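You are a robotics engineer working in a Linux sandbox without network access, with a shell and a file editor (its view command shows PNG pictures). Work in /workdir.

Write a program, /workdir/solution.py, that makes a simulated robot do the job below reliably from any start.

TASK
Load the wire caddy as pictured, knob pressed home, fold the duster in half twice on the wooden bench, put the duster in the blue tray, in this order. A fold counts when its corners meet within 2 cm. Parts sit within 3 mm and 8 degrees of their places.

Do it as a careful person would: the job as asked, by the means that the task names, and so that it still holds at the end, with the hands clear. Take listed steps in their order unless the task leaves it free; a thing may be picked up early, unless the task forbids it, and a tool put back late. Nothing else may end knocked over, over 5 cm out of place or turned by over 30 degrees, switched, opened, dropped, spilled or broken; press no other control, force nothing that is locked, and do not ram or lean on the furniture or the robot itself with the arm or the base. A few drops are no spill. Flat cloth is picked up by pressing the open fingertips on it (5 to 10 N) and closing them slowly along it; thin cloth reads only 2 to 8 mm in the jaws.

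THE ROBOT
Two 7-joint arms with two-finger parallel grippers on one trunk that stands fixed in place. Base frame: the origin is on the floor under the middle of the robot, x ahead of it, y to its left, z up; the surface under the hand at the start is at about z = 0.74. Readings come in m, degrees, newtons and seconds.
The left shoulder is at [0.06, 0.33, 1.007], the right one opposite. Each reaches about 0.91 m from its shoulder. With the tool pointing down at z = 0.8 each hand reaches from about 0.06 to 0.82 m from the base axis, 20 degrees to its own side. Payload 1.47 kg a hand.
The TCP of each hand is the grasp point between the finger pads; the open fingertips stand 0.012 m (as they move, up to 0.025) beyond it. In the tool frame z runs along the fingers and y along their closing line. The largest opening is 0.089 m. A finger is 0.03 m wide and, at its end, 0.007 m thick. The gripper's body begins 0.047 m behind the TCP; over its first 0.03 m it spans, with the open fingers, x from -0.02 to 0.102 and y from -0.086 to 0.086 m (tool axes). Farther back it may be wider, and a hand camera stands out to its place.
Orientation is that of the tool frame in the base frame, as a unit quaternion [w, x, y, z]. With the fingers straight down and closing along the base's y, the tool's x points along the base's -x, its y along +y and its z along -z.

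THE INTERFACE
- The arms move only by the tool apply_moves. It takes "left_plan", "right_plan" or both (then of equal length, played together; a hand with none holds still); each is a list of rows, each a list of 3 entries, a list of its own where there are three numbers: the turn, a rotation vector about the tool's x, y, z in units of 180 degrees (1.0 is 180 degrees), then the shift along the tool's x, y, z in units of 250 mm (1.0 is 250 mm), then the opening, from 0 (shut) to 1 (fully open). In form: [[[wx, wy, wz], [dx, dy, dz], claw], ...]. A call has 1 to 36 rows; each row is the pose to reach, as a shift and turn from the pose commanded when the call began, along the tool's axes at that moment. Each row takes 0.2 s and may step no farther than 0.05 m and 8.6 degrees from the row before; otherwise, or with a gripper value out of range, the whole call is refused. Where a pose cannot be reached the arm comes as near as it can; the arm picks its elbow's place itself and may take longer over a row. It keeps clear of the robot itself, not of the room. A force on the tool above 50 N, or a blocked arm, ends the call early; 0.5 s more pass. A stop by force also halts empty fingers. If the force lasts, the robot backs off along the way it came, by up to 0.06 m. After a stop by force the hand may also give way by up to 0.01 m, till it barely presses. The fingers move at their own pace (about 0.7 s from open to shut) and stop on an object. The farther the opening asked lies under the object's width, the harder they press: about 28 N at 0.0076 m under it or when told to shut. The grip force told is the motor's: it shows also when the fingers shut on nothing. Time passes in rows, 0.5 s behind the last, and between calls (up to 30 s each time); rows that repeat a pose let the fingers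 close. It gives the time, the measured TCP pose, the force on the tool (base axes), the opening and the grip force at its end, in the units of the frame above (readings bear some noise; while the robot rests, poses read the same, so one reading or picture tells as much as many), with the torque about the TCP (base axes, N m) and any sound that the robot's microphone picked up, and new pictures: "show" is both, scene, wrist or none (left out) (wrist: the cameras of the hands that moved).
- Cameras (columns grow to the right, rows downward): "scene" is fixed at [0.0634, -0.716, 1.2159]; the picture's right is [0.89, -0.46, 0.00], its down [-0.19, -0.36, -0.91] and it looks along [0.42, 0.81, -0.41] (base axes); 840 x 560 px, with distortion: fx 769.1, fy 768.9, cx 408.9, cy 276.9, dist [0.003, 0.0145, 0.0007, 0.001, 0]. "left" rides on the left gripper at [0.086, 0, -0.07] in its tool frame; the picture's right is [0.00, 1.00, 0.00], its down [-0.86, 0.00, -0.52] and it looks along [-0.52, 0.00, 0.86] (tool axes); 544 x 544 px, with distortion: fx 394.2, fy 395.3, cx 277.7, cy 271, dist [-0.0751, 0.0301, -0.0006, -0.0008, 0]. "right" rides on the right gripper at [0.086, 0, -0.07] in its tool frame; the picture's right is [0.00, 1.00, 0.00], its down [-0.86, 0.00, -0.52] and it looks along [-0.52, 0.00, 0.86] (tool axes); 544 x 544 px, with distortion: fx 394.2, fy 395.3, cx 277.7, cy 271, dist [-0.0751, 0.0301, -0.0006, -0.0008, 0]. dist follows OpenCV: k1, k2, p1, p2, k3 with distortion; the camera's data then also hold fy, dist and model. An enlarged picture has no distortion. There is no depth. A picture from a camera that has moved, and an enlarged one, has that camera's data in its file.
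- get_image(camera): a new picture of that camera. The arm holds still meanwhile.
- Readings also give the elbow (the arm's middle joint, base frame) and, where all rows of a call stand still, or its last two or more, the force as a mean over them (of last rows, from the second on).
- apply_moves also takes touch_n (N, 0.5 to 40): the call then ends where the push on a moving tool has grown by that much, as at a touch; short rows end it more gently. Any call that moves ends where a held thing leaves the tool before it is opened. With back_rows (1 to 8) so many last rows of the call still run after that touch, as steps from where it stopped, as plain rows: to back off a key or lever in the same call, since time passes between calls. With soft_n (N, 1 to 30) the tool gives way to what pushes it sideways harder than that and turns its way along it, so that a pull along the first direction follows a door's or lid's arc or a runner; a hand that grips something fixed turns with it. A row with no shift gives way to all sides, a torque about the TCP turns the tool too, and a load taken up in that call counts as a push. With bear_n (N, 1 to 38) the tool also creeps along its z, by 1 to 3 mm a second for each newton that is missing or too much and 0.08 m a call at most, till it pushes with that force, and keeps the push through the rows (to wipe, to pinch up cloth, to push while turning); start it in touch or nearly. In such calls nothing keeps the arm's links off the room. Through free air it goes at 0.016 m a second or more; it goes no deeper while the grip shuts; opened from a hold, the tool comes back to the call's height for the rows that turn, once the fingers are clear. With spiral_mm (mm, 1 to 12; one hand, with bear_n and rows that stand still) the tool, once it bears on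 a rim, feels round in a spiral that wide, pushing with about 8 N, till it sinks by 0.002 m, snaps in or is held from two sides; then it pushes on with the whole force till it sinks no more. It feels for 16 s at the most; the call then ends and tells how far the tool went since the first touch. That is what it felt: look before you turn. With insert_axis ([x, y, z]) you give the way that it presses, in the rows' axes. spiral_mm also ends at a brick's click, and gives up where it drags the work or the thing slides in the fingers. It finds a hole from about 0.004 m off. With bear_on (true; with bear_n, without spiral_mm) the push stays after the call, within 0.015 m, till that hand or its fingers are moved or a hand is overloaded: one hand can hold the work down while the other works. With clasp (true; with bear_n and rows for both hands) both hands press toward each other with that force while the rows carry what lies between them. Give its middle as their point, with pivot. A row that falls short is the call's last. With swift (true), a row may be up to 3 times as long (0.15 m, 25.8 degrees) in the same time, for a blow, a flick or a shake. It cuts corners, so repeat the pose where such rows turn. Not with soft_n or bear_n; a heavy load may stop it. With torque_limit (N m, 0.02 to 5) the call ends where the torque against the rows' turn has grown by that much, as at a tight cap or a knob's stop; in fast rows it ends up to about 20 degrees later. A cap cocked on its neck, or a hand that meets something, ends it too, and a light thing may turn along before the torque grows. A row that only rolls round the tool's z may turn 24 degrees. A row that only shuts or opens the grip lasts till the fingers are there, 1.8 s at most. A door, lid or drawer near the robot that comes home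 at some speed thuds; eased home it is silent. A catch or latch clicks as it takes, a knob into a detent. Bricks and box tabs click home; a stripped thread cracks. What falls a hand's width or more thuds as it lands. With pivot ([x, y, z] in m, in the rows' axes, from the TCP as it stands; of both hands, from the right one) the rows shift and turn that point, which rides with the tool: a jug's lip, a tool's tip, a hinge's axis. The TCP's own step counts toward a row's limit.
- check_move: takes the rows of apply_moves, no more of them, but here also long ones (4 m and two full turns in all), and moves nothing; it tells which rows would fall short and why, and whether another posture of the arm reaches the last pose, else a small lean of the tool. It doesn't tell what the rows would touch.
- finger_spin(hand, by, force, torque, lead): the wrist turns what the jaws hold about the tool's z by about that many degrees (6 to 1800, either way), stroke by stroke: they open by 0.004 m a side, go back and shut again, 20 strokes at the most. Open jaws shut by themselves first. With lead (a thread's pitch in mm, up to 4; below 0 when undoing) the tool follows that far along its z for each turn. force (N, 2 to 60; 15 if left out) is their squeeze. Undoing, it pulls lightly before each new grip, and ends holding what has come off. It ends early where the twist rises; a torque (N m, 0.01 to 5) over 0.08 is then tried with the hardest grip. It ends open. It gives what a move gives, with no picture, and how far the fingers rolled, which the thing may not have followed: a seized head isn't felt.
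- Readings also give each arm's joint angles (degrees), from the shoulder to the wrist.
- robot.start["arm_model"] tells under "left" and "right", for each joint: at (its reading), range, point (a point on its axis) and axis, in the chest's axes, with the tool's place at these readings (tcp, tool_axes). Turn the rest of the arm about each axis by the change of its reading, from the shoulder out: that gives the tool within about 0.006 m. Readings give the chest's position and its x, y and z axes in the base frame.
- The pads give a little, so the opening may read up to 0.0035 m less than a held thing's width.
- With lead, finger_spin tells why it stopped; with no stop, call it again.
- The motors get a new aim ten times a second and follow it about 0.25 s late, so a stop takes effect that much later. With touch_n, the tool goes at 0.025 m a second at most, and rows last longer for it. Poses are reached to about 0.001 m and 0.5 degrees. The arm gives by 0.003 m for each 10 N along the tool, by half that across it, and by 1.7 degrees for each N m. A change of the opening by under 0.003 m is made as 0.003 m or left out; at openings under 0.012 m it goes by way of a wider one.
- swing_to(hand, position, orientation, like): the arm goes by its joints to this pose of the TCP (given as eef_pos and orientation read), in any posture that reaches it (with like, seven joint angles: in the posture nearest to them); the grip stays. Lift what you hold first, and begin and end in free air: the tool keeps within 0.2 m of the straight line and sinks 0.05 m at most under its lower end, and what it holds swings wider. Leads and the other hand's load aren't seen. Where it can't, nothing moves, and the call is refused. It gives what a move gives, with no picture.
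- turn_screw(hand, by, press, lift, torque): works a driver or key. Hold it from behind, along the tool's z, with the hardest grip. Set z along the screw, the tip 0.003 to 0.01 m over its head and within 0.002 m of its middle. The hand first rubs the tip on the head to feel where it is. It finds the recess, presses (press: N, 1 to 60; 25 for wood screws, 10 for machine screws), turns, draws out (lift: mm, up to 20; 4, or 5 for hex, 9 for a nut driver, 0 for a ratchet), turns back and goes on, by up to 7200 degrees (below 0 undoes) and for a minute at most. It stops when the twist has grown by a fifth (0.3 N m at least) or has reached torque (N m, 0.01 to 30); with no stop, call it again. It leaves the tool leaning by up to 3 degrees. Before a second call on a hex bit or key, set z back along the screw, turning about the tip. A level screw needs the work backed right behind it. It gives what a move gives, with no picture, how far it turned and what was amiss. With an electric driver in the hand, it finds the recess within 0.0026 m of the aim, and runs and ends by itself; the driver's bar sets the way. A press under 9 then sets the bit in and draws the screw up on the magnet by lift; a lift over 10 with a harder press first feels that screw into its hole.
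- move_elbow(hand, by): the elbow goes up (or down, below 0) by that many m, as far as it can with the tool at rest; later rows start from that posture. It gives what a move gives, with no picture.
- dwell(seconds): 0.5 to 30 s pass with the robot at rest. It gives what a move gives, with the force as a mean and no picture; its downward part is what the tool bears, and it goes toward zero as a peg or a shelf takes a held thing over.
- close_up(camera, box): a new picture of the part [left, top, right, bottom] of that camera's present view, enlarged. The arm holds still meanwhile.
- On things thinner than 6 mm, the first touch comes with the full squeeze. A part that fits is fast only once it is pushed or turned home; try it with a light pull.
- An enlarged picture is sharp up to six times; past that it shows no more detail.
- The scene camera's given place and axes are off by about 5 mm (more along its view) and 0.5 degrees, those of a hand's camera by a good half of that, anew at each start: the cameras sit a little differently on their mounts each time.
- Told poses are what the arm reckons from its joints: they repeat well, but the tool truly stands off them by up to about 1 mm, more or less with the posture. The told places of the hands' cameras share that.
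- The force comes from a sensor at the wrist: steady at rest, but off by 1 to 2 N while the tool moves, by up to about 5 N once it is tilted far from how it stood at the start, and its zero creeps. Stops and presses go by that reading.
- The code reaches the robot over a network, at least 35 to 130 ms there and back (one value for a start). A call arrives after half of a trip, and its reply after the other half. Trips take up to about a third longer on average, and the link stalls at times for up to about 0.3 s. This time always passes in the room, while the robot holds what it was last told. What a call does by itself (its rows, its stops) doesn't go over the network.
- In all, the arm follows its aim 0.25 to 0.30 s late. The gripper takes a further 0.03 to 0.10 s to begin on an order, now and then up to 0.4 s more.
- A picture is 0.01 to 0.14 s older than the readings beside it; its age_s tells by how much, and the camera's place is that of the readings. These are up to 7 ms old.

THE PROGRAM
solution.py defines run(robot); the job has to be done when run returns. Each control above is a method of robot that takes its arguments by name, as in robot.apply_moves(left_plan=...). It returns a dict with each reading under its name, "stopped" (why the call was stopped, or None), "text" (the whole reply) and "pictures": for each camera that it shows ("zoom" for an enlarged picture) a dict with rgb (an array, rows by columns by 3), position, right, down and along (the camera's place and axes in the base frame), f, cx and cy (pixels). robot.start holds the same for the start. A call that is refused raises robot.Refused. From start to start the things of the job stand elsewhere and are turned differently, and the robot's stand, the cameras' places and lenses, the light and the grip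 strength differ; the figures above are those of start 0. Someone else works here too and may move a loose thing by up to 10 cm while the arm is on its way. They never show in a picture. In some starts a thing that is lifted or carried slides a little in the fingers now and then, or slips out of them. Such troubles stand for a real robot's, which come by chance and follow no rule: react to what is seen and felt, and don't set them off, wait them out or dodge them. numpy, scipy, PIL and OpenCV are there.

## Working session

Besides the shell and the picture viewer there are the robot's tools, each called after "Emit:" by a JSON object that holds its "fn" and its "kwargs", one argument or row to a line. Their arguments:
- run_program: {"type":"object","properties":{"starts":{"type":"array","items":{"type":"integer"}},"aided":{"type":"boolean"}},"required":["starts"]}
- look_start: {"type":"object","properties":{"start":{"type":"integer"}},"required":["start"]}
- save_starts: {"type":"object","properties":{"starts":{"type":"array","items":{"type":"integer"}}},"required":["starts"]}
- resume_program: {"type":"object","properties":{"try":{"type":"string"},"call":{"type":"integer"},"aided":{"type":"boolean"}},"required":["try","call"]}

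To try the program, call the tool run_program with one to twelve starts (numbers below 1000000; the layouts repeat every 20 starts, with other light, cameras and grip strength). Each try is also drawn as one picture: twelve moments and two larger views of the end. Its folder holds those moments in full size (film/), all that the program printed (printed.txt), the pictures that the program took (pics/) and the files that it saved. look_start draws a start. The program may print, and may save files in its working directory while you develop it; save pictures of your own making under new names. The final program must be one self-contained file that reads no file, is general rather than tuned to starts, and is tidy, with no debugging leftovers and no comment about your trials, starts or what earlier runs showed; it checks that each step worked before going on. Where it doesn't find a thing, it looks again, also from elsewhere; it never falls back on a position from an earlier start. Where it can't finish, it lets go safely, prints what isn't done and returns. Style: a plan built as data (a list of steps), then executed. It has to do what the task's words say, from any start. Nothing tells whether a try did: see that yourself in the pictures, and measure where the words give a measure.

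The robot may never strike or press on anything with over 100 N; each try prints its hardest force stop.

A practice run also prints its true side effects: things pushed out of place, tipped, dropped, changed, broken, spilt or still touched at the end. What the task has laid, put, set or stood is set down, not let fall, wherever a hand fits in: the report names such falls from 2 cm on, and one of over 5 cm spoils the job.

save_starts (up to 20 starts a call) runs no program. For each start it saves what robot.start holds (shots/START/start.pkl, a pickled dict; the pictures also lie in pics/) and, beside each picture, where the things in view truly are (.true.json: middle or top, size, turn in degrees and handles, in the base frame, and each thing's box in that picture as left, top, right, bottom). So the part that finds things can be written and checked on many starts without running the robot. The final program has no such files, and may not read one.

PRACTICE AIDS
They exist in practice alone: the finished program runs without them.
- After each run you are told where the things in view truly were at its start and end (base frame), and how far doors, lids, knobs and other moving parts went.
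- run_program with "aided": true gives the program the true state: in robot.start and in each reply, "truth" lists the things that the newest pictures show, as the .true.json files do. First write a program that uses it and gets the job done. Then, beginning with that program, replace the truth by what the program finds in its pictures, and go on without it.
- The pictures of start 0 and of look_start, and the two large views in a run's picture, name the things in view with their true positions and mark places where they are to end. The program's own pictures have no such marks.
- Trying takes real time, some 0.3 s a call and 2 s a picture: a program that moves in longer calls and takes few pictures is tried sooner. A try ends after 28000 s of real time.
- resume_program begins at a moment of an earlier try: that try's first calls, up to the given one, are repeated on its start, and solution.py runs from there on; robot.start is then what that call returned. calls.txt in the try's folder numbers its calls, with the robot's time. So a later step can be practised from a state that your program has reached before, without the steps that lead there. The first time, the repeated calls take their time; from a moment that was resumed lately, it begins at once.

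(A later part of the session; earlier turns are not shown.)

Emit:
{"fn": "run_program", "kwargs": {
  "starts": [140,141,143,144,145,146,147,150,152,158,167,170],
  "aided": true
}}

```text
start 140: the program ran to its end; ended at 424 s after 222 calls; force stops 0; side effects: none; picture: runs/030_start140/film.png
truly, at the start (base frame, m): wire reel middle [0.408, 0.529, 0.763], turned -90.0 degrees; wire reel middle [0.424, 0.344, 0.763], turned -171.0 degrees; wire reel middle [0.281, 0.517, 0.76], turned -162.0 degrees; wire reel middle [0.398, 0.469, 0.763], turned -6.0 degrees; wire reel middle [0.321, 0.338, 0.763], turned 103.0 degrees; wire reel middle [0.328, 0.445, 0.763], turned -90.0 degrees; top bar middle [0.469, 0.467, 0.758], turned -90.0 degrees; knob middle [0.355, 0.397, 0.759], turned -98.0 degrees; duster middle [0.46, 0.151, 0.758], its own corners [[0.4, 0.165, 0.743], [0.442, 0.083, 0.743], [0.553, 0.069, 0.743], [0.481, 0.3, 0.746]], 44% lying open; wooden bench top [0.645, 0.165, 0.74], turned -90.0 degrees; blue tray top [0.39, -0.197, 0.744], turned -88.0 degrees; blue tray middle [0.39, -0.197, 0.752], turned -88.0 degrees; wire caddy leaflet middle [0.725, 0.152, 0.873], turned -89.0 degrees; wire caddy board middle [0.44, 0.445, 0.748], turned -90.0 degrees; wire caddy middle [0.545, 0.445, 0.793], turned -90.0 degrees; red plug middle [0.519, 0.626, 0.746], turned -1.0 degrees
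truly, at the end (base frame, m): wire reel middle [0.545, 0.512, 0.775], turned -90.0 degrees; wire reel middle [0.545, 0.446, 0.775], turned -171.0 degrees; wire reel middle [0.545, 0.38, 0.775], turned -104.0 degrees; wire reel middle [0.545, 0.512, 0.799], turned -6.0 degrees; wire reel middle [0.545, 0.446, 0.799], turned 102.0 degrees; wire reel middle [0.546, 0.38, 0.799], turned -91.0 degrees; top bar middle [0.545, 0.446, 0.818], turned -90.0 degrees; knob middle [0.545, 0.446, 0.834], turned -99.0 degrees; duster middle [0.39, -0.194, 0.756], its own corners [[0.322, -0.246, 0.767], [0.329, -0.257, 0.747], [0.328, -0.261, 0.752], [0.326, -0.261, 0.762]], 26% lying open; wooden bench top [0.645, 0.165, 0.74], turned -90.0 degrees; blue tray top [0.39, -0.197, 0.744], turned -88.0 degrees; wire caddy board middle [0.44, 0.445, 0.748], turned -90.0 degrees; wire caddy middle [0.545, 0.446, 0.793], turned -90.0 degrees; red plug middle [0.519, 0.626, 0.746], turned -1.0 degrees; red plug middle [0.561, 0.626, 0.746], turned -179.0 degrees; blue tray middle [0.39, -0.197, 0.752], turned -88.0 degrees
The caddy is loaded, and the duster lies folded in the tray.

start 141: the program ran to its end; ended at 442 s after 238 calls; force stops 0; side effects: none; picture: runs/030_start141/film.png
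truly, at the start (base frame, m): wire reel middle [0.408, 0.429, 0.763], turned -90.0 degrees; wire reel middle [0.449, 0.491, 0.759], turned -2.0 degrees; wire reel middle [0.408, 0.345, 0.763], turned -90.0 degrees; wire reel middle [0.373, 0.247, 0.763], turned 178.0 degrees; wire reel middle [0.299, 0.364, 0.763], turned 95.0 degrees; top bar middle [0.469, 0.367, 0.758], turned -90.0 degrees; knob middle [0.365, 0.489, 0.75], turned 2.0 degrees; duster middle [0.46, 0.051, 0.758], its own corners [[0.4, 0.065, 0.743], [0.442, -0.017, 0.743], [0.553, -0.031, 0.743], [0.481, 0.2, 0.746]], 44% lying open; wooden bench top [0.645, 0.065, 0.74], turned -90.0 degrees; blue tray top [0.398, -0.299, 0.744], turned -88.0 degrees; wire caddy board middle [0.44, 0.345, 0.748], turned -90.0 degrees; wire caddy middle [0.545, 0.345, 0.793], turned -90.0 degrees; red plug middle [0.519, 0.526, 0.746], turned -1.0 degrees; red plug middle [0.561, 0.526, 0.746], turned -179.0 degrees; black plug middle [0.594, 0.526, 0.746], turned -1.0 degrees; black plug middle [0.636, 0.526, 0.746], turned -179.0 degrees
truly, at the end (base frame, m): wire reel middle [0.545, 0.411, 0.775], turned -90.0 degrees; wire reel middle [0.545, 0.345, 0.775], turned -2.0 degrees; wire reel middle [0.546, 0.28, 0.775], turned 179.0 degrees; wire reel middle [0.546, 0.411, 0.799], turned -89.0 degrees; wire reel middle [0.545, 0.345, 0.799], turned 179.0 degrees; wire reel middle [0.546, 0.28, 0.799], turned 95.0 degrees; top bar middle [0.546, 0.345, 0.818], turned -90.0 degrees; knob middle [0.546, 0.346, 0.834], turned -147.0 degrees; duster middle [0.349, -0.049, 0.753], its own corners [[0.284, -0.112, 0.759], [0.288, -0.103, 0.743], [0.285, -0.102, 0.748], [0.287, -0.125, 0.754]], 27% lying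 open; wooden bench top [0.645, 0.065, 0.74], turned -90.0 degrees; blue tray top [0.398, -0.299, 0.744], turned -88.0 degrees; blue tray middle [0.398, -0.299, 0.752], turned -88.0 degrees; wire caddy board middle [0.44, 0.345, 0.748], turned -90.0 degrees; red plug middle [0.519, 0.526, 0.746], turned -1.0 degrees; wire caddy middle [0.546, 0.346, 0.793], turned -90.0 degrees; red plug middle [0.561, 0.526, 0.746], turned -179.0 degrees
Stopped, because the duster is not in the fingers. Not done: duster in the tray; duster seen folded in the tray, hands clear.

start 143: the program ran to its end; ended at 399 s after 188 calls; force stops 4, the hardest at 70 N; side effects: none; picture: runs/030_start143/film.png
truly, at the start (base frame, m): wire reel middle [0.463, 0.492, 0.763], turned 175.0 degrees; wire reel middle [0.508, 0.311, 0.763], turned -90.0 degrees; wire reel middle [0.379, 0.515, 0.759], turned 121.0 degrees; wire reel middle [0.508, 0.395, 0.763], turned -90.0 degrees; wire reel middle [0.432, 0.283, 0.763], turned -178.0 degrees; wire reel middle [0.381, 0.372, 0.76], turned 90.0 degrees; top bar middle [0.569, 0.417, 0.758], turned -90.0 degrees; knob middle [0.381, 0.433, 0.75], turned -89.0 degrees; duster middle [0.56, 0.101, 0.758], its own corners [[0.5, 0.115, 0.743], [0.542, 0.033, 0.743], [0.653, 0.019, 0.743], [0.581, 0.25, 0.746]], 44% lying open; wooden bench top [0.745, 0.115, 0.74], turned -90.0 degrees; blue tray top [0.481, -0.267, 0.744], turned -93.0 degrees; wire caddy board middle [0.54, 0.395, 0.748], turned -90.0 degrees; wire caddy middle [0.645, 0.395, 0.793], turned -90.0 degrees; red plug middle [0.619, 0.576, 0.746], turned -1.0 degrees; blue tray middle [0.481, -0.267, 0.752], turned -93.0 degrees; red plug middle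 [0.661, 0.576, 0.746], turned -179.0 degrees
truly, at the end (base frame, m): wire reel middle [0.646, 0.462, 0.775], turned -154.0 degrees; wire reel middle [0.646, 0.396, 0.775], turned -90.0 degrees; wire reel middle [0.646, 0.329, 0.775], turned -162.0 degrees; wire reel middle [0.646, 0.461, 0.799], turned -90.0 degrees; wire reel middle [0.646, 0.396, 0.799], turned -179.0 degrees; wire reel middle [0.646, 0.329, 0.799], turned 172.0 degrees; top bar middle [0.646, 0.396, 0.818], turned -90.0 degrees; knob middle [0.79, 0.44, 0.75], turned -9.0 degrees; duster middle [0.56, 0.101, 0.758], its own corners [[0.5, 0.115, 0.743], [0.542, 0.033, 0.743], [0.653, 0.019, 0.743], [0.581, 0.25, 0.746]], 44% lying open; wooden bench top [0.745, 0.115, 0.74], turned -90.0 degrees; blue tray top [0.481, -0.267, 0.744], turned -93.0 degrees; wire caddy middle [0.645, 0.395, 0.793], turned -90.0 degrees; wire caddy board middle [0.54, 0.395, 0.748], turned -90.0 degrees; red plug middle [0.661, 0.576, 0.746], turned -179.0 degrees; black plug middle [0.694, 0.576, 0.746], turned -1.0 degrees; black plug middle [0.736, 0.576, 0.746], turned -179.0 degrees
Stopped, because the left hand does not reach [0.83 0.41 0.82]. Not done: knob on the middle post; knob pressed home; duster spread flat; duster folded once; duster folded twice; duster in the tray; duster seen folded in the tray, hands clear.

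start 144: the program ran to its end; ended at 429 s after 231 calls; force stops 0; side effects: none; picture: runs/030_start144/film.png
truly, at the start (base frame, m): wire reel middle [0.436, 0.418, 0.763], turned -5.0 degrees; wire reel middle [0.477, 0.221, 0.763], turned -101.0 degrees; wire reel middle [0.347, 0.419, 0.763], turned 162.0 degrees; wire reel middle [0.458, 0.345, 0.763], turned -90.0 degrees; wire reel middle [0.354, 0.275, 0.763], turned 32.0 degrees; wire reel middle [0.378, 0.345, 0.763], turned -90.0 degrees; top bar middle [0.528, 0.438, 0.758], turned 96.0 degrees; knob middle [0.37, 0.19, 0.75], turned -174.0 degrees; duster middle [0.51, 0.051, 0.758], its own corners [[0.45, 0.065, 0.743], [0.492, -0.017, 0.743], [0.603, -0.031, 0.743], [0.531, 0.2, 0.746]], 44% lying open; wooden bench top [0.695, 0.065, 0.74], turned -90.0 degrees; blue tray top [0.434, -0.298, 0.744], turned -89.0 degrees; wire caddy leaflet middle [0.771, 0.066, 0.873], turned -89.0 degrees; wire caddy board middle [0.49, 0.345, 0.748], turned -90.0 degrees; blue tray middle [0.434, -0.298, 0.752], turned -89.0 degrees; red plug middle [0.569, 0.526, 0.746], turned -1.0 degrees; wire caddy middle [0.595, 0.345, 0.793], turned -90.0 degrees
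truly, at the end (base frame, m): wire reel middle [0.596, 0.411, 0.775], turned 33.0 degrees; wire reel middle [0.595, 0.345, 0.775], turned -100.0 degrees; wire reel middle [0.596, 0.279, 0.775], turned 162.0 degrees; wire reel middle [0.595, 0.412, 0.799], turned -90.0 degrees; wire reel middle [0.596, 0.346, 0.799], turned 32.0 degrees; wire reel middle [0.595, 0.28, 0.799], turned -90.0 degrees; top bar middle [0.595, 0.346, 0.818], turned 90.0 degrees; knob middle [0.596, 0.346, 0.834], turned -58.0 degrees; duster middle [0.436, -0.294, 0.756], its own corners [[0.37, -0.345, 0.768], [0.372, -0.353, 0.747], [0.374, -0.359, 0.752], [0.372, -0.358, 0.763]], 26% lying open; wooden bench top [0.695, 0.065, 0.74], turned -90.0 degrees; blue tray top [0.434, -0.298, 0.744], turned -89.0 degrees; blue tray middle [0.434, -0.298, 0.752], turned -89.0 degrees; wire caddy board middle [0.49, 0.345, 0.748], turned -90.0 degrees; red plug middle [0.569, 0.526, 0.746], turned -1.0 degrees; wire caddy middle [0.596, 0.346, 0.793], turned -90.0 degrees; red plug middle [0.611, 0.526, 0.746], turned -179.0 degrees
The caddy is loaded, and the duster lies folded in the tray.

start 145: the program ran to its end; ended at 563 s after 265 calls; force stops 1, the hardest at 54 N; side effects: none; picture: runs/030_start145/film.png
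truly, at the start (base frame, m): wire reel middle [0.489, 0.395, 0.763], turned -171.0 degrees; wire reel middle [0.508, 0.211, 0.763], turned -90.0 degrees; wire reel middle [0.404, 0.44, 0.76], turned -73.0 degrees; wire reel middle [0.498, 0.294, 0.763], turned 123.0 degrees; wire reel middle [0.415, 0.181, 0.763], turned -24.0 degrees; wire reel middle [0.409, 0.292, 0.763], turned -76.0 degrees; top bar middle [0.569, 0.317, 0.758], turned -90.0 degrees; knob middle [0.534, 0.151, 0.748], turned -110.0 degrees; duster middle [0.56, 0.001, 0.758], its own corners [[0.5, 0.015, 0.743], [0.542, -0.067, 0.743], [0.653, -0.081, 0.743], [0.581, 0.15, 0.746]], 44% lying open; wooden bench top [0.745, 0.015, 0.74], turned -90.0 degrees; blue tray top [0.494, -0.341, 0.744], turned -97.0 degrees; wire caddy board middle [0.54, 0.295, 0.748], turned -90.0 degrees; wire caddy middle [0.645, 0.295, 0.793], turned -90.0 degrees; red plug middle [0.619, 0.476, 0.746], turned -1.0 degrees; wire caddy leaflet middle [0.821, 0.001, 0.873], turned -91.0 degrees; red plug middle [0.661, 0.476, 0.746], turned -179.0 degrees
truly, at the end (base frame, m): wire reel middle [0.646, 0.36, 0.775], turned -171.0 degrees; wire reel middle [0.646, 0.294, 0.775], turned -91.0 degrees; wire reel middle [0.646, 0.228, 0.775], turned -74.0 degrees; wire reel middle [0.646, 0.36, 0.799], turned 123.0 degrees; wire reel middle [0.646, 0.294, 0.799], turned -24.0 degrees; wire reel middle [0.646, 0.228, 0.799], turned -77.0 degrees; top bar middle [0.646, 0.294, 0.818], turned -90.0 degrees; knob middle [0.646, 0.295, 0.834], turned -110.0 degrees; duster middle [0.496, -0.339, 0.756], its own corners [[0.428, -0.397, 0.747], [0.423, -0.384, 0.769], [0.431, -0.403, 0.76], [0.427, -0.399, 0.755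]], 27% lying open; wooden bench top [0.745, 0.015, 0.74], turned -90.0 degrees; blue tray top [0.494, -0.341, 0.744], turned -97.0 degrees; blue tray middle [0.494, -0.341, 0.752], turned -97.0 degrees; wire caddy board middle [0.54, 0.295, 0.748], turned -90.0 degrees; red plug middle [0.619, 0.476, 0.746], turned -1.0 degrees; red lead middle [0.64, 0.558, 0.743]; red plug middle [0.661, 0.476, 0.746], turned -179.0 degrees
The caddy is loaded, and the duster lies folded in the tray.

start 146: the program ran to its end; ended at 401 s after 204 calls; force stops 0; side effects: none; picture: runs/030_start146/film.png
truly, at the start (base frame, m): wire reel middle [0.408, 0.529, 0.763], turned -90.0 degrees; wire reel middle [0.432, 0.345, 0.763], turned -145.0 degrees; wire reel middle [0.342, 0.588, 0.76], turned -42.0 degrees; wire reel middle [0.408, 0.445, 0.763], turned -90.0 degrees; wire reel middle [0.299, 0.357, 0.763], turned 57.0 degrees; wire reel middle [0.317, 0.469, 0.763], turned -100.0 degrees; top bar middle [0.469, 0.467, 0.758], turned -90.0 degrees; knob middle [0.522, 0.316, 0.759], turned 46.0 degrees; duster middle [0.46, 0.151, 0.758], its own corners [[0.4, 0.165, 0.743], [0.442, 0.083, 0.743], [0.553, 0.069, 0.743], [0.481, 0.3, 0.746]], 44% lying open; wooden bench top [0.645, 0.165, 0.74], turned -90.0 degrees; blue tray top [0.383, -0.193, 0.744], turned -92.0 degrees; wire caddy leaflet middle [0.716, 0.169, 0.873], turned -93.0 degrees; wire caddy board middle [0.44, 0.445, 0.748], turned -90.0 degrees; wire caddy middle [0.545, 0.445, 0.793], turned -90.0 degrees; red plug middle [0.519, 0.626, 0.746], turned -1.0 degrees; red plug middle [0.561, 0.626, 0.746], turned -179.0 degrees
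truly, at the end (base frame, m): wire reel middle [0.545, 0.512, 0.775], turned -89.0 degrees; wire reel middle [0.546, 0.446, 0.775], turned -144.0 degrees; wire reel middle [0.546, 0.38, 0.775], turned -45.0 degrees; wire reel middle [0.545, 0.511, 0.799], turned -90.0 degrees; wire reel middle [0.546, 0.446, 0.799], turned 57.0 degrees; wire reel middle [0.545, 0.38, 0.799], turned -100.0 degrees; top bar middle [0.545, 0.446, 0.818], turned -90.0 degrees; knob middle [0.545, 0.446, 0.834], turned -164.0 degrees; duster middle [0.384, -0.182, 0.759], its own corners [[0.32, -0.251, 0.756], [0.302, -0.203, 0.748], [0.356, -0.265, 0.752], [0.322, -0.25, 0.75]], 29% lying open; wooden bench top [0.645, 0.165, 0.74], turned -90.0 degrees; blue tray top [0.383, -0.193, 0.744], turned -92.0 degrees; wire caddy board middle [0.44, 0.445, 0.748], turned -90.0 degrees; wire caddy middle [0.545, 0.446, 0.793], turned -90.0 degrees; red plug middle [0.561, 0.626, 0.746], turned -179.0 degrees; blue tray middle [0.383, -0.193, 0.752], turned -92.0 degrees; black plug middle [0.594, 0.626, 0.746], turned -1.0 degrees
The caddy is loaded, and the duster lies folded in the tray.

start 147: the program ran to its end; ended at 469 s after 251 calls; force stops 0; side effects: none; picture: runs/030_start147/film.png
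truly, at the start (base frame, m): wire reel middle [0.558, 0.529, 0.763], turned -90.0 degrees; wire reel middle [0.647, 0.298, 0.759], turned 176.0 degrees; wire reel middle [0.429, 0.582, 0.759], turned -40.0 degrees; wire reel middle [0.558, 0.445, 0.763], turned -90.0 degrees; wire reel middle [0.468, 0.299, 0.759], turned 143.0 degrees; wire reel middle [0.449, 0.454, 0.763], turned 35.0 degrees; top bar middle [0.619, 0.467, 0.758], turned -90.0 degrees; knob middle [0.529, 0.287, 0.75], turned 170.0 degrees; duster middle [0.61, 0.15, 0.758], its own corners [[0.55, 0.165, 0.743], [0.592, 0.083, 0.743], [0.704, 0.068, 0.743], [0.627, 0.282, 0.762]], 44% lying open; wooden bench top [0.795, 0.165, 0.74], turned -90.0 degrees; blue tray top [0.544, -0.212, 0.744], turned -94.0 degrees; wire caddy board middle [0.59, 0.445, 0.748], turned -90.0 degrees; blue tray middle [0.544, -0.212, 0.752], turned -94.0 degrees; wire caddy middle [0.695, 0.445, 0.793], turned -90.0 degrees
truly, at the end (base frame, m): wire reel middle [0.696, 0.512, 0.775], turned -86.0 degrees; wire reel middle [0.696, 0.446, 0.775], turned -169.0 degrees; wire reel middle [0.696, 0.38, 0.775], turned -98.0 degrees; wire reel middle [0.696, 0.512, 0.799], turned -27.0 degrees; wire reel middle [0.696, 0.446, 0.799], turned 141.0 degrees; wire reel middle [0.696, 0.38, 0.799], turned 35.0 degrees; top bar middle [0.696, 0.446, 0.818], turned -90.0 degrees; knob middle [0.696, 0.446, 0.834], turned 20.0 degrees; duster middle [0.543, -0.211, 0.756], its own corners [[0.476, -0.26, 0.767], [0.477, -0.27, 0.748], [0.476, -0.269, 0.753], [0.479, -0.276, 0.763]], 27% lying open; wooden bench top [0.795, 0.165, 0.74], turned -90.0 degrees; blue tray top [0.544, -0.212, 0.744], turned -94.0 degrees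; wire caddy board middle [0.59, 0.445, 0.748], turned -90.0 degrees; blue tray middle [0.544, -0.212, 0.752], turned -94.0 degrees; wire caddy middle [0.696, 0.446, 0.793], turned -90.0 degrees
The caddy is loaded, and the duster lies folded in the tray.

start 150: the program ran to its end; ended at 414 s after 234 calls; force stops 0; side effects: none; picture: runs/030_start150/film.png
truly, at the start (base frame, m): wire reel middle [0.359, 0.479, 0.763], turned 134.0 degrees; wire reel middle [0.41, 0.25, 0.76], turned -88.0 degrees; wire reel middle [0.408, 0.395, 0.763], turned -90.0 degrees; wire reel middle [0.341, 0.263, 0.763], turned -77.0 degrees; wire reel middle [0.293, 0.404, 0.763], turned -11.0 degrees; top bar middle [0.469, 0.417, 0.758], turned -90.0 degrees; knob middle [0.407, 0.343, 0.759], turned -69.0 degrees; duster middle [0.457, 0.132, 0.758], its own corners [[0.397, 0.146, 0.743], [0.443, 0.068, 0.743], [0.548, 0.046, 0.746], [0.481, 0.271, 0.769]], 46% lying open; wooden bench top [0.645, 0.115, 0.74], turned -90.0 degrees; blue tray top [0.382, -0.254, 0.744], turned -88.0 degrees; wire caddy board middle [0.44, 0.395, 0.748], turned -90.0 degrees; wire caddy middle [0.545, 0.395, 0.793], turned -90.0 degrees; red plug middle [0.519, 0.576, 0.746], turned -1.0 degrees; red plug middle [0.561, 0.576, 0.746], turned -179.0 degrees; wire caddy leaflet middle [0.714, 0.115, 0.873], turned -91.0 degrees; black plug middle [0.594, 0.576, 0.746], turned -1.0 degrees
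truly, at the end (base frame, m): wire reel middle [0.546, 0.461, 0.775], turned 134.0 degrees; wire reel middle [0.545, 0.395, 0.775], turned -118.0 degrees; wire reel middle [0.545, 0.329, 0.775], turned 81.0 degrees; wire reel middle [0.546, 0.461, 0.799], turned -90.0 degrees; wire reel middle [0.546, 0.396, 0.799], turned -82.0 degrees; wire reel middle [0.546, 0.33, 0.799], turned -11.0 degrees; top bar middle [0.546, 0.395, 0.818], turned -90.0 degrees; knob middle [0.546, 0.395, 0.834], turned -69.0 degrees; duster middle [0.382, -0.252, 0.756], its own corners [[0.317, -0.306, 0.765], [0.323, -0.318, 0.748], [0.322, -0.317, 0.753], [0.32, -0.32, 0.76]], 26% lying open; wooden bench top [0.645, 0.115, 0.74], turned -90.0 degrees; blue tray top [0.382, -0.254, 0.744], turned -88.0 degrees; wire caddy board middle [0.44, 0.395, 0.748], turned -90.0 degrees; wire caddy middle [0.546, 0.395, 0.793], turned -90.0 degrees; red plug middle [0.519, 0.576, 0.746], turned -1.0 degrees; blue tray middle [0.382, -0.254, 0.752], turned -88.0 degrees; red plug middle [0.561, 0.576, 0.746], turned -179.0 degrees
The caddy is loaded, and the duster lies folded in the tray.

start 152: the program ran to its end; ended at 442 s after 225 calls; force stops 0; side effects: none; picture: runs/030_start152/film.png
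truly, at the start (base frame, m): wire reel middle [0.508, 0.479, 0.763], turned -90.0 degrees; wire reel middle [0.505, 0.331, 0.763], turned 25.0 degrees; wire reel middle [0.421, 0.525, 0.763], turned -60.0 degrees; wire reel middle [0.508, 0.395, 0.763], turned -90.0 degrees; wire reel middle [0.428, 0.311, 0.763], turned -90.0 degrees; wire reel middle [0.428, 0.395, 0.763], turned -90.0 degrees; top bar middle [0.569, 0.417, 0.758], turned -90.0 degrees; knob middle [0.365, 0.27, 0.75], turned 87.0 degrees; duster middle [0.56, 0.101, 0.758], its own corners [[0.5, 0.115, 0.743], [0.542, 0.033, 0.743], [0.653, 0.019, 0.743], [0.581, 0.25, 0.746]], 44% lying open; wooden bench top [0.745, 0.115, 0.74], turned -90.0 degrees; blue tray top [0.489, -0.25, 0.744], turned -94.0 degrees; blue tray middle [0.489, -0.25, 0.752], turned -94.0 degrees; wire caddy board middle [0.54, 0.395, 0.748], turned -90.0 degrees; wire caddy middle [0.645, 0.395, 0.793], turned -90.0 degrees; wire caddy leaflet middle [0.808, 0.14, 0.873], turned -91.0 degrees; red plug middle [0.619, 0.576, 0.746], turned -1.0 degrees
truly, at the end (base frame, m): wire reel middle [0.645, 0.462, 0.775], turned -90.0 degrees; wire reel middle [0.645, 0.396, 0.775], turned 25.0 degrees; wire reel middle [0.644, 0.33, 0.775], turned -60.0 degrees; wire reel middle [0.644, 0.462, 0.799], turned -90.0 degrees; wire reel middle [0.644, 0.396, 0.799], turned -90.0 degrees; wire reel middle [0.645, 0.33, 0.799], turned -97.0 degrees; top bar middle [0.645, 0.396, 0.818], turned -90.0 degrees; knob middle [0.645, 0.396, 0.834], turned -13.0 degrees; duster middle [0.491, -0.245, 0.756], its own corners [[0.419, -0.289, 0.767], [0.419, -0.294, 0.747], [0.419, -0.301, 0.752], [0.417, -0.301, 0.761]], 26% lying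 open; wooden bench top [0.745, 0.115, 0.74], turned -90.0 degrees; blue tray top [0.489, -0.25, 0.744], turned -94.0 degrees; wire caddy board middle [0.54, 0.395, 0.748], turned -90.0 degrees; blue tray middle [0.489, -0.25, 0.752], turned -94.0 degrees; red plug middle [0.619, 0.576, 0.746], turned -1.0 degrees; wire caddy middle [0.645, 0.396, 0.793], turned -90.0 degrees; red plug middle [0.661, 0.576, 0.746], turned -179.0 degrees
The caddy is loaded, and the duster lies folded in the tray.

start 158: the program ran to its end; ended at 432 s after 230 calls; force stops 0; side effects: none; picture: runs/030_start158/film.png
truly, at the start (base frame, m): wire reel middle [0.458, 0.479, 0.763], turned -90.0 degrees; wire reel middle [0.456, 0.291, 0.763], turned -94.0 degrees; wire reel middle [0.378, 0.479, 0.763], turned -90.0 degrees; wire reel middle [0.458, 0.395, 0.763], turned -90.0 degrees; wire reel middle [0.347, 0.319, 0.763], turned 169.0 degrees; wire reel middle [0.341, 0.406, 0.763], turned 24.0 degrees; top bar middle [0.519, 0.417, 0.758], turned -90.0 degrees; knob middle [0.508, 0.306, 0.759], turned -46.0 degrees; duster middle [0.51, 0.101, 0.758], its own corners [[0.45, 0.115, 0.743], [0.492, 0.033, 0.743], [0.603, 0.019, 0.743], [0.531, 0.25, 0.746]], 44% lying open; wooden bench top [0.695, 0.115, 0.74], turned -90.0 degrees; blue tray top [0.437, -0.26, 0.744], turned -81.0 degrees; wire caddy board middle [0.49, 0.395, 0.748], turned -90.0 degrees; wire caddy middle [0.595, 0.395, 0.793], turned -90.0 degrees; red plug middle [0.569, 0.576, 0.746], turned -1.0 degrees; red plug middle [0.611, 0.576, 0.746], turned -179.0 degrees; black plug middle [0.644, 0.576, 0.746], turned -1.0 degrees
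truly, at the end (base frame, m): wire reel middle [0.596, 0.46, 0.775], turned -108.0 degrees; wire reel middle [0.596, 0.394, 0.775], turned -61.0 degrees; wire reel middle [0.596, 0.329, 0.775], turned -90.0 degrees; wire reel middle [0.596, 0.461, 0.799], turned -89.0 degrees; wire reel middle [0.596, 0.394, 0.799], turned 169.0 degrees; wire reel middle [0.596, 0.329, 0.799], turned 24.0 degrees; top bar middle [0.596, 0.395, 0.818], turned -90.0 degrees; knob middle [0.596, 0.395, 0.834], turned -47.0 degrees; duster middle [0.433, -0.255, 0.756], its own corners [[0.376, -0.315, 0.765], [0.382, -0.326, 0.748], [0.38, -0.327, 0.753], [0.379, -0.33, 0.762]], 26% lying open; wooden bench top [0.695, 0.115, 0.74], turned -90.0 degrees; blue tray top [0.437, -0.26, 0.744], turned -81.0 degrees; wire caddy board middle [0.49, 0.395, 0.748], turned -90.0 degrees; blue tray middle [0.437, -0.26, 0.752], turned -81.0 degrees; red plug middle [0.569, 0.576, 0.746], turned -1.0 degrees; wire caddy middle [0.596, 0.395, 0.793], turned -90.0 degrees; red plug middle [0.611, 0.576, 0.746], turned -179.0 degrees
The caddy is loaded, and the duster lies folded in the tray.

start 167: the program ran to its end; ended at 429 s after 218 calls; force stops 0; side effects: none; picture: runs/030_start167/film.png
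truly, at the start (base frame, m): wire reel middle [0.558, 0.529, 0.763], turned -90.0 degrees; wire reel middle [0.646, 0.299, 0.759], turned 176.0 degrees; wire reel middle [0.429, 0.582, 0.759], turned -40.0 degrees; wire reel middle [0.558, 0.445, 0.763], turned -90.0 degrees; wire reel middle [0.468, 0.299, 0.759], turned 143.0 degrees; wire reel middle [0.449, 0.454, 0.763], turned 35.0 degrees; top bar middle [0.619, 0.467, 0.758], turned -90.0 degrees; knob middle [0.529, 0.287, 0.75], turned 170.0 degrees; duster middle [0.61, 0.151, 0.758], its own corners [[0.55, 0.165, 0.743], [0.592, 0.083, 0.743], [0.704, 0.068, 0.743], [0.627, 0.282, 0.762]], 44% lying open; wooden bench top [0.795, 0.165, 0.74], turned -90.0 degrees; blue tray top [0.544, -0.212, 0.744], turned -94.0 degrees; wire caddy board middle [0.59, 0.445, 0.748], turned -90.0 degrees
truly, at the end (base frame, m): wire reel middle [0.695, 0.511, 0.775], turned -90.0 degrees; wire reel middle [0.696, 0.445, 0.775], turned -169.0 degrees; wire reel middle [0.696, 0.379, 0.775], turned -98.0 degrees; wire reel middle [0.696, 0.511, 0.799], turned -90.0 degrees; wire reel middle [0.696, 0.445, 0.799], turned 140.0 degrees; wire reel middle [0.696, 0.379, 0.799], turned 36.0 degrees; top bar middle [0.696, 0.445, 0.818], turned -90.0 degrees; knob middle [0.695, 0.445, 0.834], turned 27.0 degrees; duster middle [0.546, -0.207, 0.756], its own corners [[0.477, -0.253, 0.767], [0.476, -0.261, 0.747], [0.477, -0.264, 0.753], [0.476, -0.266, 0.762]], 26% lying open; wooden bench top [0.795, 0.165, 0.74], turned -90.0 degrees; blue tray top [0.544, -0.212, 0.744], turned -94.0 degrees; wire caddy board middle [0.59, 0.445, 0.748], turned -90.0 degrees; blue tray middle [0.544, -0.212, 0.752], turned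 -94.0 degrees; wire caddy middle [0.695, 0.445, 0.793], turned -90.0 degrees
The caddy is loaded, and the duster lies folded in the tray.

start 170: the program ran to its end; ended at 515 s after 272 calls; force stops 0; side effects: none; picture: runs/030_start170/film.png
truly, at the start (base frame, m): wire reel middle [0.359, 0.479, 0.763], turned 135.0 degrees; wire reel middle [0.41, 0.251, 0.76], turned -88.0 degrees; wire reel middle [0.279, 0.477, 0.759], turned 161.0 degrees; wire reel middle [0.408, 0.395, 0.763], turned -90.0 degrees; wire reel middle [0.341, 0.263, 0.763], turned -77.0 degrees; wire reel middle [0.293, 0.404, 0.763], turned -11.0 degrees; top bar middle [0.469, 0.417, 0.758], turned -90.0 degrees; knob middle [0.407, 0.343, 0.759], turned -69.0 degrees; duster middle [0.457, 0.132, 0.758], its own corners [[0.397, 0.146, 0.743], [0.443, 0.068, 0.743], [0.548, 0.047, 0.746], [0.481, 0.271, 0.769]], 46% lying open; wooden bench top [0.645, 0.115, 0.74], turned -90.0 degrees; blue tray top [0.382, -0.254, 0.744], turned -88.0 degrees; wire caddy board middle [0.44, 0.395, 0.748], turned -90.0 degrees; wire caddy middle [0.545, 0.395, 0.793], turned -90.0 degrees; red plug middle [0.519, 0.576, 0.746], turned -1.0 degrees; wire caddy leaflet middle [0.714, 0.116, 0.873], turned -91.0 degrees; red plug middle [0.561, 0.576, 0.746], turned -179.0 degrees
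truly, at the end (base frame, m): wire reel middle [0.545, 0.462, 0.775], turned 135.0 degrees; wire reel middle [0.545, 0.396, 0.775], turned -118.0 degrees; wire reel middle [0.544, 0.33, 0.775], turned 79.0 degrees; wire reel middle [0.545, 0.462, 0.799], turned -90.0 degrees; wire reel middle [0.545, 0.395, 0.799], turned -81.0 degrees; wire reel middle [0.545, 0.33, 0.799], turned -11.0 degrees; top bar middle [0.545, 0.396, 0.818], turned -90.0 degrees; knob middle [0.545, 0.395, 0.834], turned 154.0 degrees; duster middle [0.383, -0.251, 0.756], its own corners [[0.322, -0.306, 0.765], [0.32, -0.314, 0.747], [0.322, -0.316, 0.752], [0.321, -0.319, 0.762]], 26% lying open; wooden bench top [0.645, 0.115, 0.74], turned -90.0 degrees; blue tray top [0.382, -0.254, 0.744], turned -88.0 degrees; wire caddy board middle [0.44, 0.395, 0.748], turned -90.0 degrees; wire caddy middle [0.545, 0.395, 0.793], turned -90.0 degrees; red plug middle [0.519, 0.576, 0.746], turned -1.0 degrees; blue tray middle [0.382, -0.254, 0.752], turned -88.0 degrees; red plug middle [0.561, 0.576, 0.746], turned -179.0 degrees
The caddy is loaded, and the duster lies folded in the tray.
```

```bash
cd /workdir/dev; wc -l src/*; cat src/10_geometry.py src/40_rig.py src/70_run.py
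```

```text
  151 src/10_geometry.py
  308 src/20_view.py
  195 src/30_find.py
  185 src/40_rig.py
  337 src/50_caddy.py
  527 src/60_duster.py
   60 src/70_run.py
 1763 total
"""Loads the wire caddy, folds the duster in half twice and lays it in the blue tray.

Everything is found with the two hand cameras. Lengths are in metres, angles in degrees.
"""
from collections import Counter, namedtuple
from contextlib import suppress
from itertools import product

import cv2
import numpy as np
from scipy import ndimage
from scipy.spatial.transform import Rotation

BENCH_Z = 0.740
BOARD_Z = 0.751
BOARD_HALF = np.array([0.135, 0.150])
BOARD_FROM_CADDY = np.array([0.0, 0.105, 0.0])
CADDY_HALF = np.array([0.098, 0.032])
CADDY_DECK = 0.012
POST_PITCH = 0.066
POST_RADIUS = 0.004
POST_TOPS = {1: 0.0755, 0: 0.085, -1: 0.0755}
REEL_RADIUS, REEL_HEIGHT = 0.022, 0.024
KNOB_RADIUS, KNOB_HEIGHT = 0.010, 0.017
BAR_HALF = np.array([0.080, 0.011, 0.007])

SHOULDERS = {"left": np.array([0.06, 0.33]), "right": np.array([0.06, -0.33])}
FULL_WIDTH = 0.0888
FINGER_HALF = 0.014
CAMERA_AT = np.array([0.0864, 0.0, -0.0704])
CAMERA_AXES = np.array([[0, 1, 0], [-0.85594, 0, -0.51707], [-0.51707, 0, 0.85594]]).T
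DOWN = np.diag([-1.0, 1.0, -1.0])
X, Y, Z = np.eye(3)


class Setback(Exception):
    """One attempt at a step did not work; the step may be tried again."""


class Undone(Setback):
    """What the step before should have left is not there; that step has to be done again."""


# ---------------------------------------------------------------- geometry

class Pose:
    """A frame: its origin and its axes (as columns)."""

    def __init__(self, at, axes=np.eye(3)):
        self.at = np.array(at, float)
        self.axes = np.array(axes, float)

    def out(self, points):
        return np.asarray(points) @ self.axes.T + self.at

    def into(self, points):
        return (np.asarray(points) - self.at) @ self.axes

    def __mul__(self, inner):
        return Pose(self.out(inner.at), self.axes @ inner.axes)

    def inverse(self):
        return Pose(self.into(np.zeros(3)), self.axes.T)

    def moved(self, shift):
        return Pose(self.at + shift, self.axes)

    def at_height(self, z):
        return Pose([self.at[0], self.at[1], z], self.axes)

    @property
    def tilt(self):
        return np.degrees(np.arccos(np.clip(self.axes[2, 2], -1, 1)))


def turn(vector):
    """The rotation matrix of a rotation vector in degrees."""
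    return Rotation.from_rotvec(np.radians(vector)).as_matrix()


def turn_vector(matrix):
    return np.degrees(Rotation.from_matrix(matrix).as_rotvec())


def unit(vector):
    return vector / (np.linalg.norm(vector, axis=-1, keepdims=True) + 1e-12)


def length(vector):
    return np.linalg.norm(vector, axis=-1)


def wrap(angle):
    return (angle + 180) % 360 - 180


def heading(vector):
    return np.degrees(np.arctan2(vector[1], vector[0]))


def toward(angle):
    return np.array([np.cos(np.radians(angle)), np.sin(np.radians(angle)), 0.0])


def point(xy, z):
    return np.array([xy[0], xy[1], z])


def lean_of(axis):
    """The shortest rotation vector that takes the vertical into this axis."""
    if length(axis[:2]) < 1e-9:
        return X * (0 if axis[2] > 0 else 180)
    return unit(np.cross(Z, axis)) * np.degrees(np.arccos(np.clip(axis[2], -1, 1)))


def tool_axes(yaw, lean=np.zeros(3)):
    """Fingers down, the camera on the side opposite to the heading yaw, then leaned."""
    return turn(lean) @ turn(Z * yaw) @ DOWN


def yaw_and_lean(axes):
    lean = lean_of(-axes[:, 2])
    return heading(-(turn(-lean) @ axes)[:, 0]), lean


def tip_reach(width):
    """How far the fingertips stand beyond the TCP at this opening."""
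    return np.interp(width, [0, 0.008, 0.022, 0.0448, 0.0668, 0.0888],
                     [0.0242, 0.025, 0.025, 0.0237, 0.0194, 0.0122])


def box_corners(low, high):
    return np.array([[x, y, z] for x in (low[0], high[0]) for y in (low[1], high[1]) for z in (low[2], high[2])])


def box_distance(points, low, high):
    """Distance of points from a box, below zero inside it."""
    beyond = np.maximum(np.subtract(low, points), np.subtract(points, high))
    return length(np.maximum(beyond, 0)) + np.minimum(beyond.max(-1), 0)


def finger_boxes(width):
    """The fingers and their links, as boxes in the tool frame."""
    gap, tip = width / 2, tip_reach(width)
    boxes = []
    for y0, y1, half, z0, z1 in ((gap, gap + 0.011, FINGER_HALF, tip - 0.040, tip),
                                 (gap - 0.003, gap + 0.024, 0.017, tip - 0.075, tip - 0.038)):
        boxes += [((-half, y0, z0), (half, y1, z1)), ((-half, -y1, z0), (half, -y0, z1))]
    return boxes


# ---------------------------------------------------------------- the arms

ROW_STEP, ROW_TURN, CALL_ROWS = 0.045, 8.0, 36
SHOULDER_Z, ARM_LENGTH = 1.007, 0.648
POSTURES = {"left": [0, -20, 0, 118, 0, 82, 90], "right": [0, -20, 0, 118, 0, 82, 0]}
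SHOULDER_RANGE = (-80, 45)
PARKED = {"left": Pose([0.33, 0.47, 1.02], tool_axes(-150)), "right": Pose([0.33, -0.47, 1.02], tool_axes(-190))}


def wrist_yaw(side, pose):
    """The pose's yaw, counted so that the wrist's stop does not lie between any two yaws."""
    middle = heading(pose.at[:2] - SHOULDERS[side]) - 180
    return middle + wrap(yaw_and_lean(pose.axes)[0] - middle)


def wrist_free(side, pose, limit=152):
    return abs(wrist_yaw(side, pose) - heading(pose.at[:2] - SHOULDERS[side]) + 180) < limit


def along_fingers(pose, distance):
    return pose.moved(pose.axes[:, 2] * distance)


def wrist_span(side, pose):
    """From the shoulder to the wrist's middle, which stands off the tool's axis toward the shoulder."""
    shoulder = along_fingers(pose, -0.247).into(point(SHOULDERS[side], SHOULDER_Z))
    return np.hypot(shoulder[2], length(shoulder[:2]) - 0.076)


def strain(side, pose):
    """How far the wrist would lie too near to the shoulder or too far from it."""
    span = wrist_span(side, pose)
    return max(0.0, 0.135 - span, span - (ARM_LENGTH - 0.010))


def in_reach(side, pose):
    """The pose, drawn level toward the shoulder as far as the arm's length demands."""
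    excess = max(0.0, wrist_span(side, pose) - (ARM_LENGTH - 0.005))
    return pose.moved(1.05 * excess * unit(point(SHOULDERS[side] - pose.at[:2], 0)))


def between(side, start, end, share):
    leans = [yaw_and_lean(pose.axes)[1] for pose in (start, end)]
    yaws = [wrist_yaw(side, pose) for pose in (start, end)]
    return Pose(start.at + share * (end.at - start.at),
                tool_axes(yaws[0] + share * (yaws[1] - yaws[0]), leans[0] + share * (leans[1] - leans[0])))


def rows_needed(side, start, end, step):
    swept = np.hypot(wrist_yaw(side, end) - wrist_yaw(side, start),
                     length(yaw_and_lean(end.axes)[1] - yaw_and_lean(start.axes)[1]))
    count = max(1, int(np.ceil(max(length(end.at - start.at) / step, swept / ROW_TURN))))
    while True:
        axes = [between(side, start, end, k / count).axes for k in range(count + 1)]
        if all(length(turn_vector(a.T @ b)) < ROW_TURN + 0.3 for a, b in zip(axes, axes[1:])):
            return count
        count += 1


def camera_over(target, distance, yaw, slant=0.0):
    """The tool pose from which the hand's camera looks at the target, slanted from the vertical."""
    axes = turn(Z * yaw) @ turn(Y * (31.2 - slant)) @ DOWN
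    return Pose(np.array(target) - axes @ (CAMERA_AXES[:, 2] * distance + CAMERA_AT), axes)


class Rig:
    """The two arms and their cameras, commanded by poses in the base frame."""

    def __init__(self, robot):
        self.robot, self.state = robot, robot.start
        self.opening = {side: FULL_WIDTH for side in SHOULDERS}
        self.mounts, self.gains = {}, {}
        self.sounds = ""

    def pose(self, side):
        w, x, y, z = self.state[side + "_orientation"]
        return Pose(self.state[side + "_eef_pos"], Rotation.from_quat([x, y, z, w]).as_matrix())

    def width(self, side):
        return self.state[side + "_gripper_width"]

    def force(self, side):
        return np.array(self.state[side + "_ft_force"])

    def row(self, side, pose, opening):
        shift = self.pose(side).inverse() * pose
        return [(turn_vector(shift.axes) / 180).tolist(), (shift.at / 0.25).tolist(),
                float(np.clip(opening / FULL_WIDTH, 0, 1))]

    def apply(self, plans, options):
        self.state = self.robot.apply_moves(**plans, **options)
        self.sounds += str(self.state.get("heard", ""))

    def rows_through(self, ways, step):
        """Each hand's poses row by row, and for each row the number of the waypoint it leads to."""
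        tracks, leads = {side: [self.pose(side)] for side in ways}, []
        for index, goals in enumerate(zip(*([in_reach(side, goal) for goal in way] for side, way in ways.items()))):
            count = max(rows_needed(side, tracks[side][-1], goal, step) for side, goal in zip(ways, goals))
            for side, goal in zip(ways, goals):
                start = tracks[side][-1]
                tracks[side] += [between(side, start, goal, k / count) for k in range(1, count + 1)]
            leads += [index] * count
        return {side: track[1:] for side, track in tracks.items()}, leads

    def play(self, ways, step=ROW_STEP, **options):
        """Moves the hands together through their waypoints. True if nothing stopped them."""
        for _ in range(6):
            tracks, leads = self.rows_through(ways, step)
            plans = {side + "_plan": [self.row(side, pose, self.opening[side]) for pose in track[:CALL_ROWS]]
                     for side, track in tracks.items()}
            self.apply(plans, options)
            if self.state["stopped"] or len(leads) <= CALL_ROWS:
                break
            ways = {side: way[leads[CALL_ROWS]:] for side, way in ways.items()}
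        return not self.state["stopped"]

    def move(self, side, *way, **options):
        return self.play({side: way}, **options)

    def is_at(self, side, goal, within=0.004):
        pose = self.pose(side)
        return length(pose.at - goal.at) < within and length(turn_vector(pose.axes.T @ goal.axes)) < within * 750

    def way_over(self, side, goal, height):
        """Waypoints that go up to the height, across, and down to the goal."""
        here = self.pose(side)
        return ([here.at_height(height)] * bool(here.at[2] < height - 0.002)
                + [goal.at_height(height)] * bool(goal.at[2] < height - 0.002) + [goal])

    def travel(self, side, goal, height, within=0.004):
        if not self.move(side, *self.way_over(side, goal, height)):
            raise Setback(f"the {side} hand was stopped on its way ({self.state['stopped']})")
        if not self.is_at(side, goal, within):
            self.move(side, goal)
            if not self.is_at(side, goal, within):
                raise Setback(f"the {side} hand does not reach {np.round(goal.at, 2)}")

    def reaches(self, side, *way):
        track = self.rows_through({side: way}, 0.2)[0][side]
        rows = [self.row(side, pose, self.opening[side]) for pose in track[::-1][::1 + len(track) // CALL_ROWS][::-1]]
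        return "fall short" not in self.robot.check_move(**{side + "_plan": rows})["text"]

    def swing(self, side, goal):
        """Brings the arm to the goal in its usual posture."""
        x, y, z, w = Rotation.from_matrix(goal.axes).as_quat().tolist()
        try:
            self.state = self.robot.swing_to(hand=side, position=goal.at.tolist(), orientation=[w, x, y, z],
                                             like=POSTURES[side])
        except self.robot.Refused:
            self.move(side, goal)

    def unwind(self, side):
        """Restores the arm's usual posture if its shoulder has wound up; the hand is in free air."""
        if not SHOULDER_RANGE[0] < self.state[side + "_joint angles"][0] < SHOULDER_RANGE[1]:
            self.swing(side, self.pose(side))

    def fingers(self, openings, shifts=None, **options):
        """Runs the fingers through lists of openings, the hands still or shifted by as many vectors."""
        shifts = shifts or {side: np.zeros((len(widths), 3)) for side, widths in openings.items()}
        plans = {side + "_plan": [self.row(side, self.pose(side).moved(shift), width)
                                  for width, shift in zip(widths, shifts[side])] for side, widths in openings.items()}
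        self.opening.update({side: widths[-1] for side, widths in openings.items()})
        self.apply(plans, options)

    def picture(self, side):
        """A new picture; it is taken again while the camera's exposure still burns out the colours."""
        for _ in range(3):
            picture = self.robot.get_image(camera=side)["pictures"][side]
            if ((picture["rgb"].max(2) > 252) & (picture["rgb"].min(2) < 170)).mean() < 0.07:
                break
        return picture

    def calibrate(self, side):
        """Learns the camera's mount and colour cast; the hand is open and looks at the bench."""
        picture = self.picture(side)
        self.mounts[side] = find_mount([picture, self.robot.start["pictures"][side]])
        self.gains[side] = white_balance(picture["rgb"])

    def look(self, side, holding=False, board=None):
        picture = self.picture(side)
        told = np.array([picture["right"], picture["down"], picture["along"]]).T
        tool = Pose(self.pose(side).at, Rotation.from_matrix(told @ CAMERA_AXES.T).as_matrix())
        return View(picture, tool, self.mounts[side], None if holding else self.width(side), self.gains[side], board)


# ---------------------------------------------------------------- the plan

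Step = namedtuple("Step", "title worker action arguments attempts")
RED_END, MIDDLE, PLAIN_END = 1, 0, -1

PLAN = [
    Step("find the caddy", "loader", "find_jig", (), 2),
    Step("red reel at the red end", "loader", "load", ("red reel", RED_END, 0.0), 6),
    Step("black reel in the middle", "loader", "load", ("black reel", MIDDLE, 0.0), 6),
    Step("blue reel at the plain end", "loader", "load", ("blue reel", PLAIN_END, 0.0), 6),
    Step("yellow reel on the red one", "loader", "load", ("yellow reel", RED_END, REEL_HEIGHT), 6),
    Step("green reel on the black one", "loader", "load", ("green reel", MIDDLE, REEL_HEIGHT), 6),
    Step("orange reel on the blue one", "loader", "load", ("orange reel", PLAIN_END, REEL_HEIGHT), 6),
    Step("top bar over the posts", "loader", "load", ("top bar", MIDDLE, 2 * REEL_HEIGHT), 6),
    Step("knob on the middle post", "loader", "load", ("knob", MIDDLE, 2 * REEL_HEIGHT + Bar.height), 6),
    Step("knob pressed home", "loader", "press_knob", (), 3),
    Step("duster spread flat", "folder", "spread", (), 6),
    Step("duster folded once", "folder", "fold_once", (), 9),
    Step("duster folded twice", "folder", "fold_twice", (), 7),
    Step("duster in the tray", "folder", "put_in_tray", (), 5),
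    Step("duster seen folded in the tray, hands clear", "folder", "check_tray", (), 3),
]


def get_ready(rig):
    """Brings both arms into their usual postures, looking down, and calibrates their cameras."""
    for side, xy in (("right", (0.52, -0.33)), ("left", BENCH_LOOKOUTS[0])):
        rig.swing(side, camera_over(point(xy, BOARD_Z), 0.48, -90 if side == "left" else -180, 8))
        rig.calibrate(side)


def attempt(step, worker, refusal):
    """Tries a step once. Gives None if it has worked, or else what went wrong, with the hands free again."""
    try:
        getattr(worker, step.action)(*step.arguments)
        return None
    except (Setback, refusal) as setback:
        with suppress(Setback, refusal):
            worker.recover()
        return setback


def run(robot):
    rig = Rig(robot)
    get_ready(rig)
    loader = Loader(rig)
    workers = {"loader": loader, "folder": Folder(rig, loader)}
    index, setbacks = 0, Counter()
    while index < len(PLAN):
        step = PLAN[index]
        setback = attempt(step, workers[step.worker], robot.Refused)
        if setback is None:
            index += 1
            continue
        setbacks[step] += 1
        index -= isinstance(setback, Undone)
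        if setbacks[step] >= step.attempts:
            print(f"Stopped, because {setback}. Not done: " + "; ".join(rest.title for rest in PLAN[index:]) + ".")
            return
    print("The caddy is loaded, and the duster lies folded in the tray.")
```

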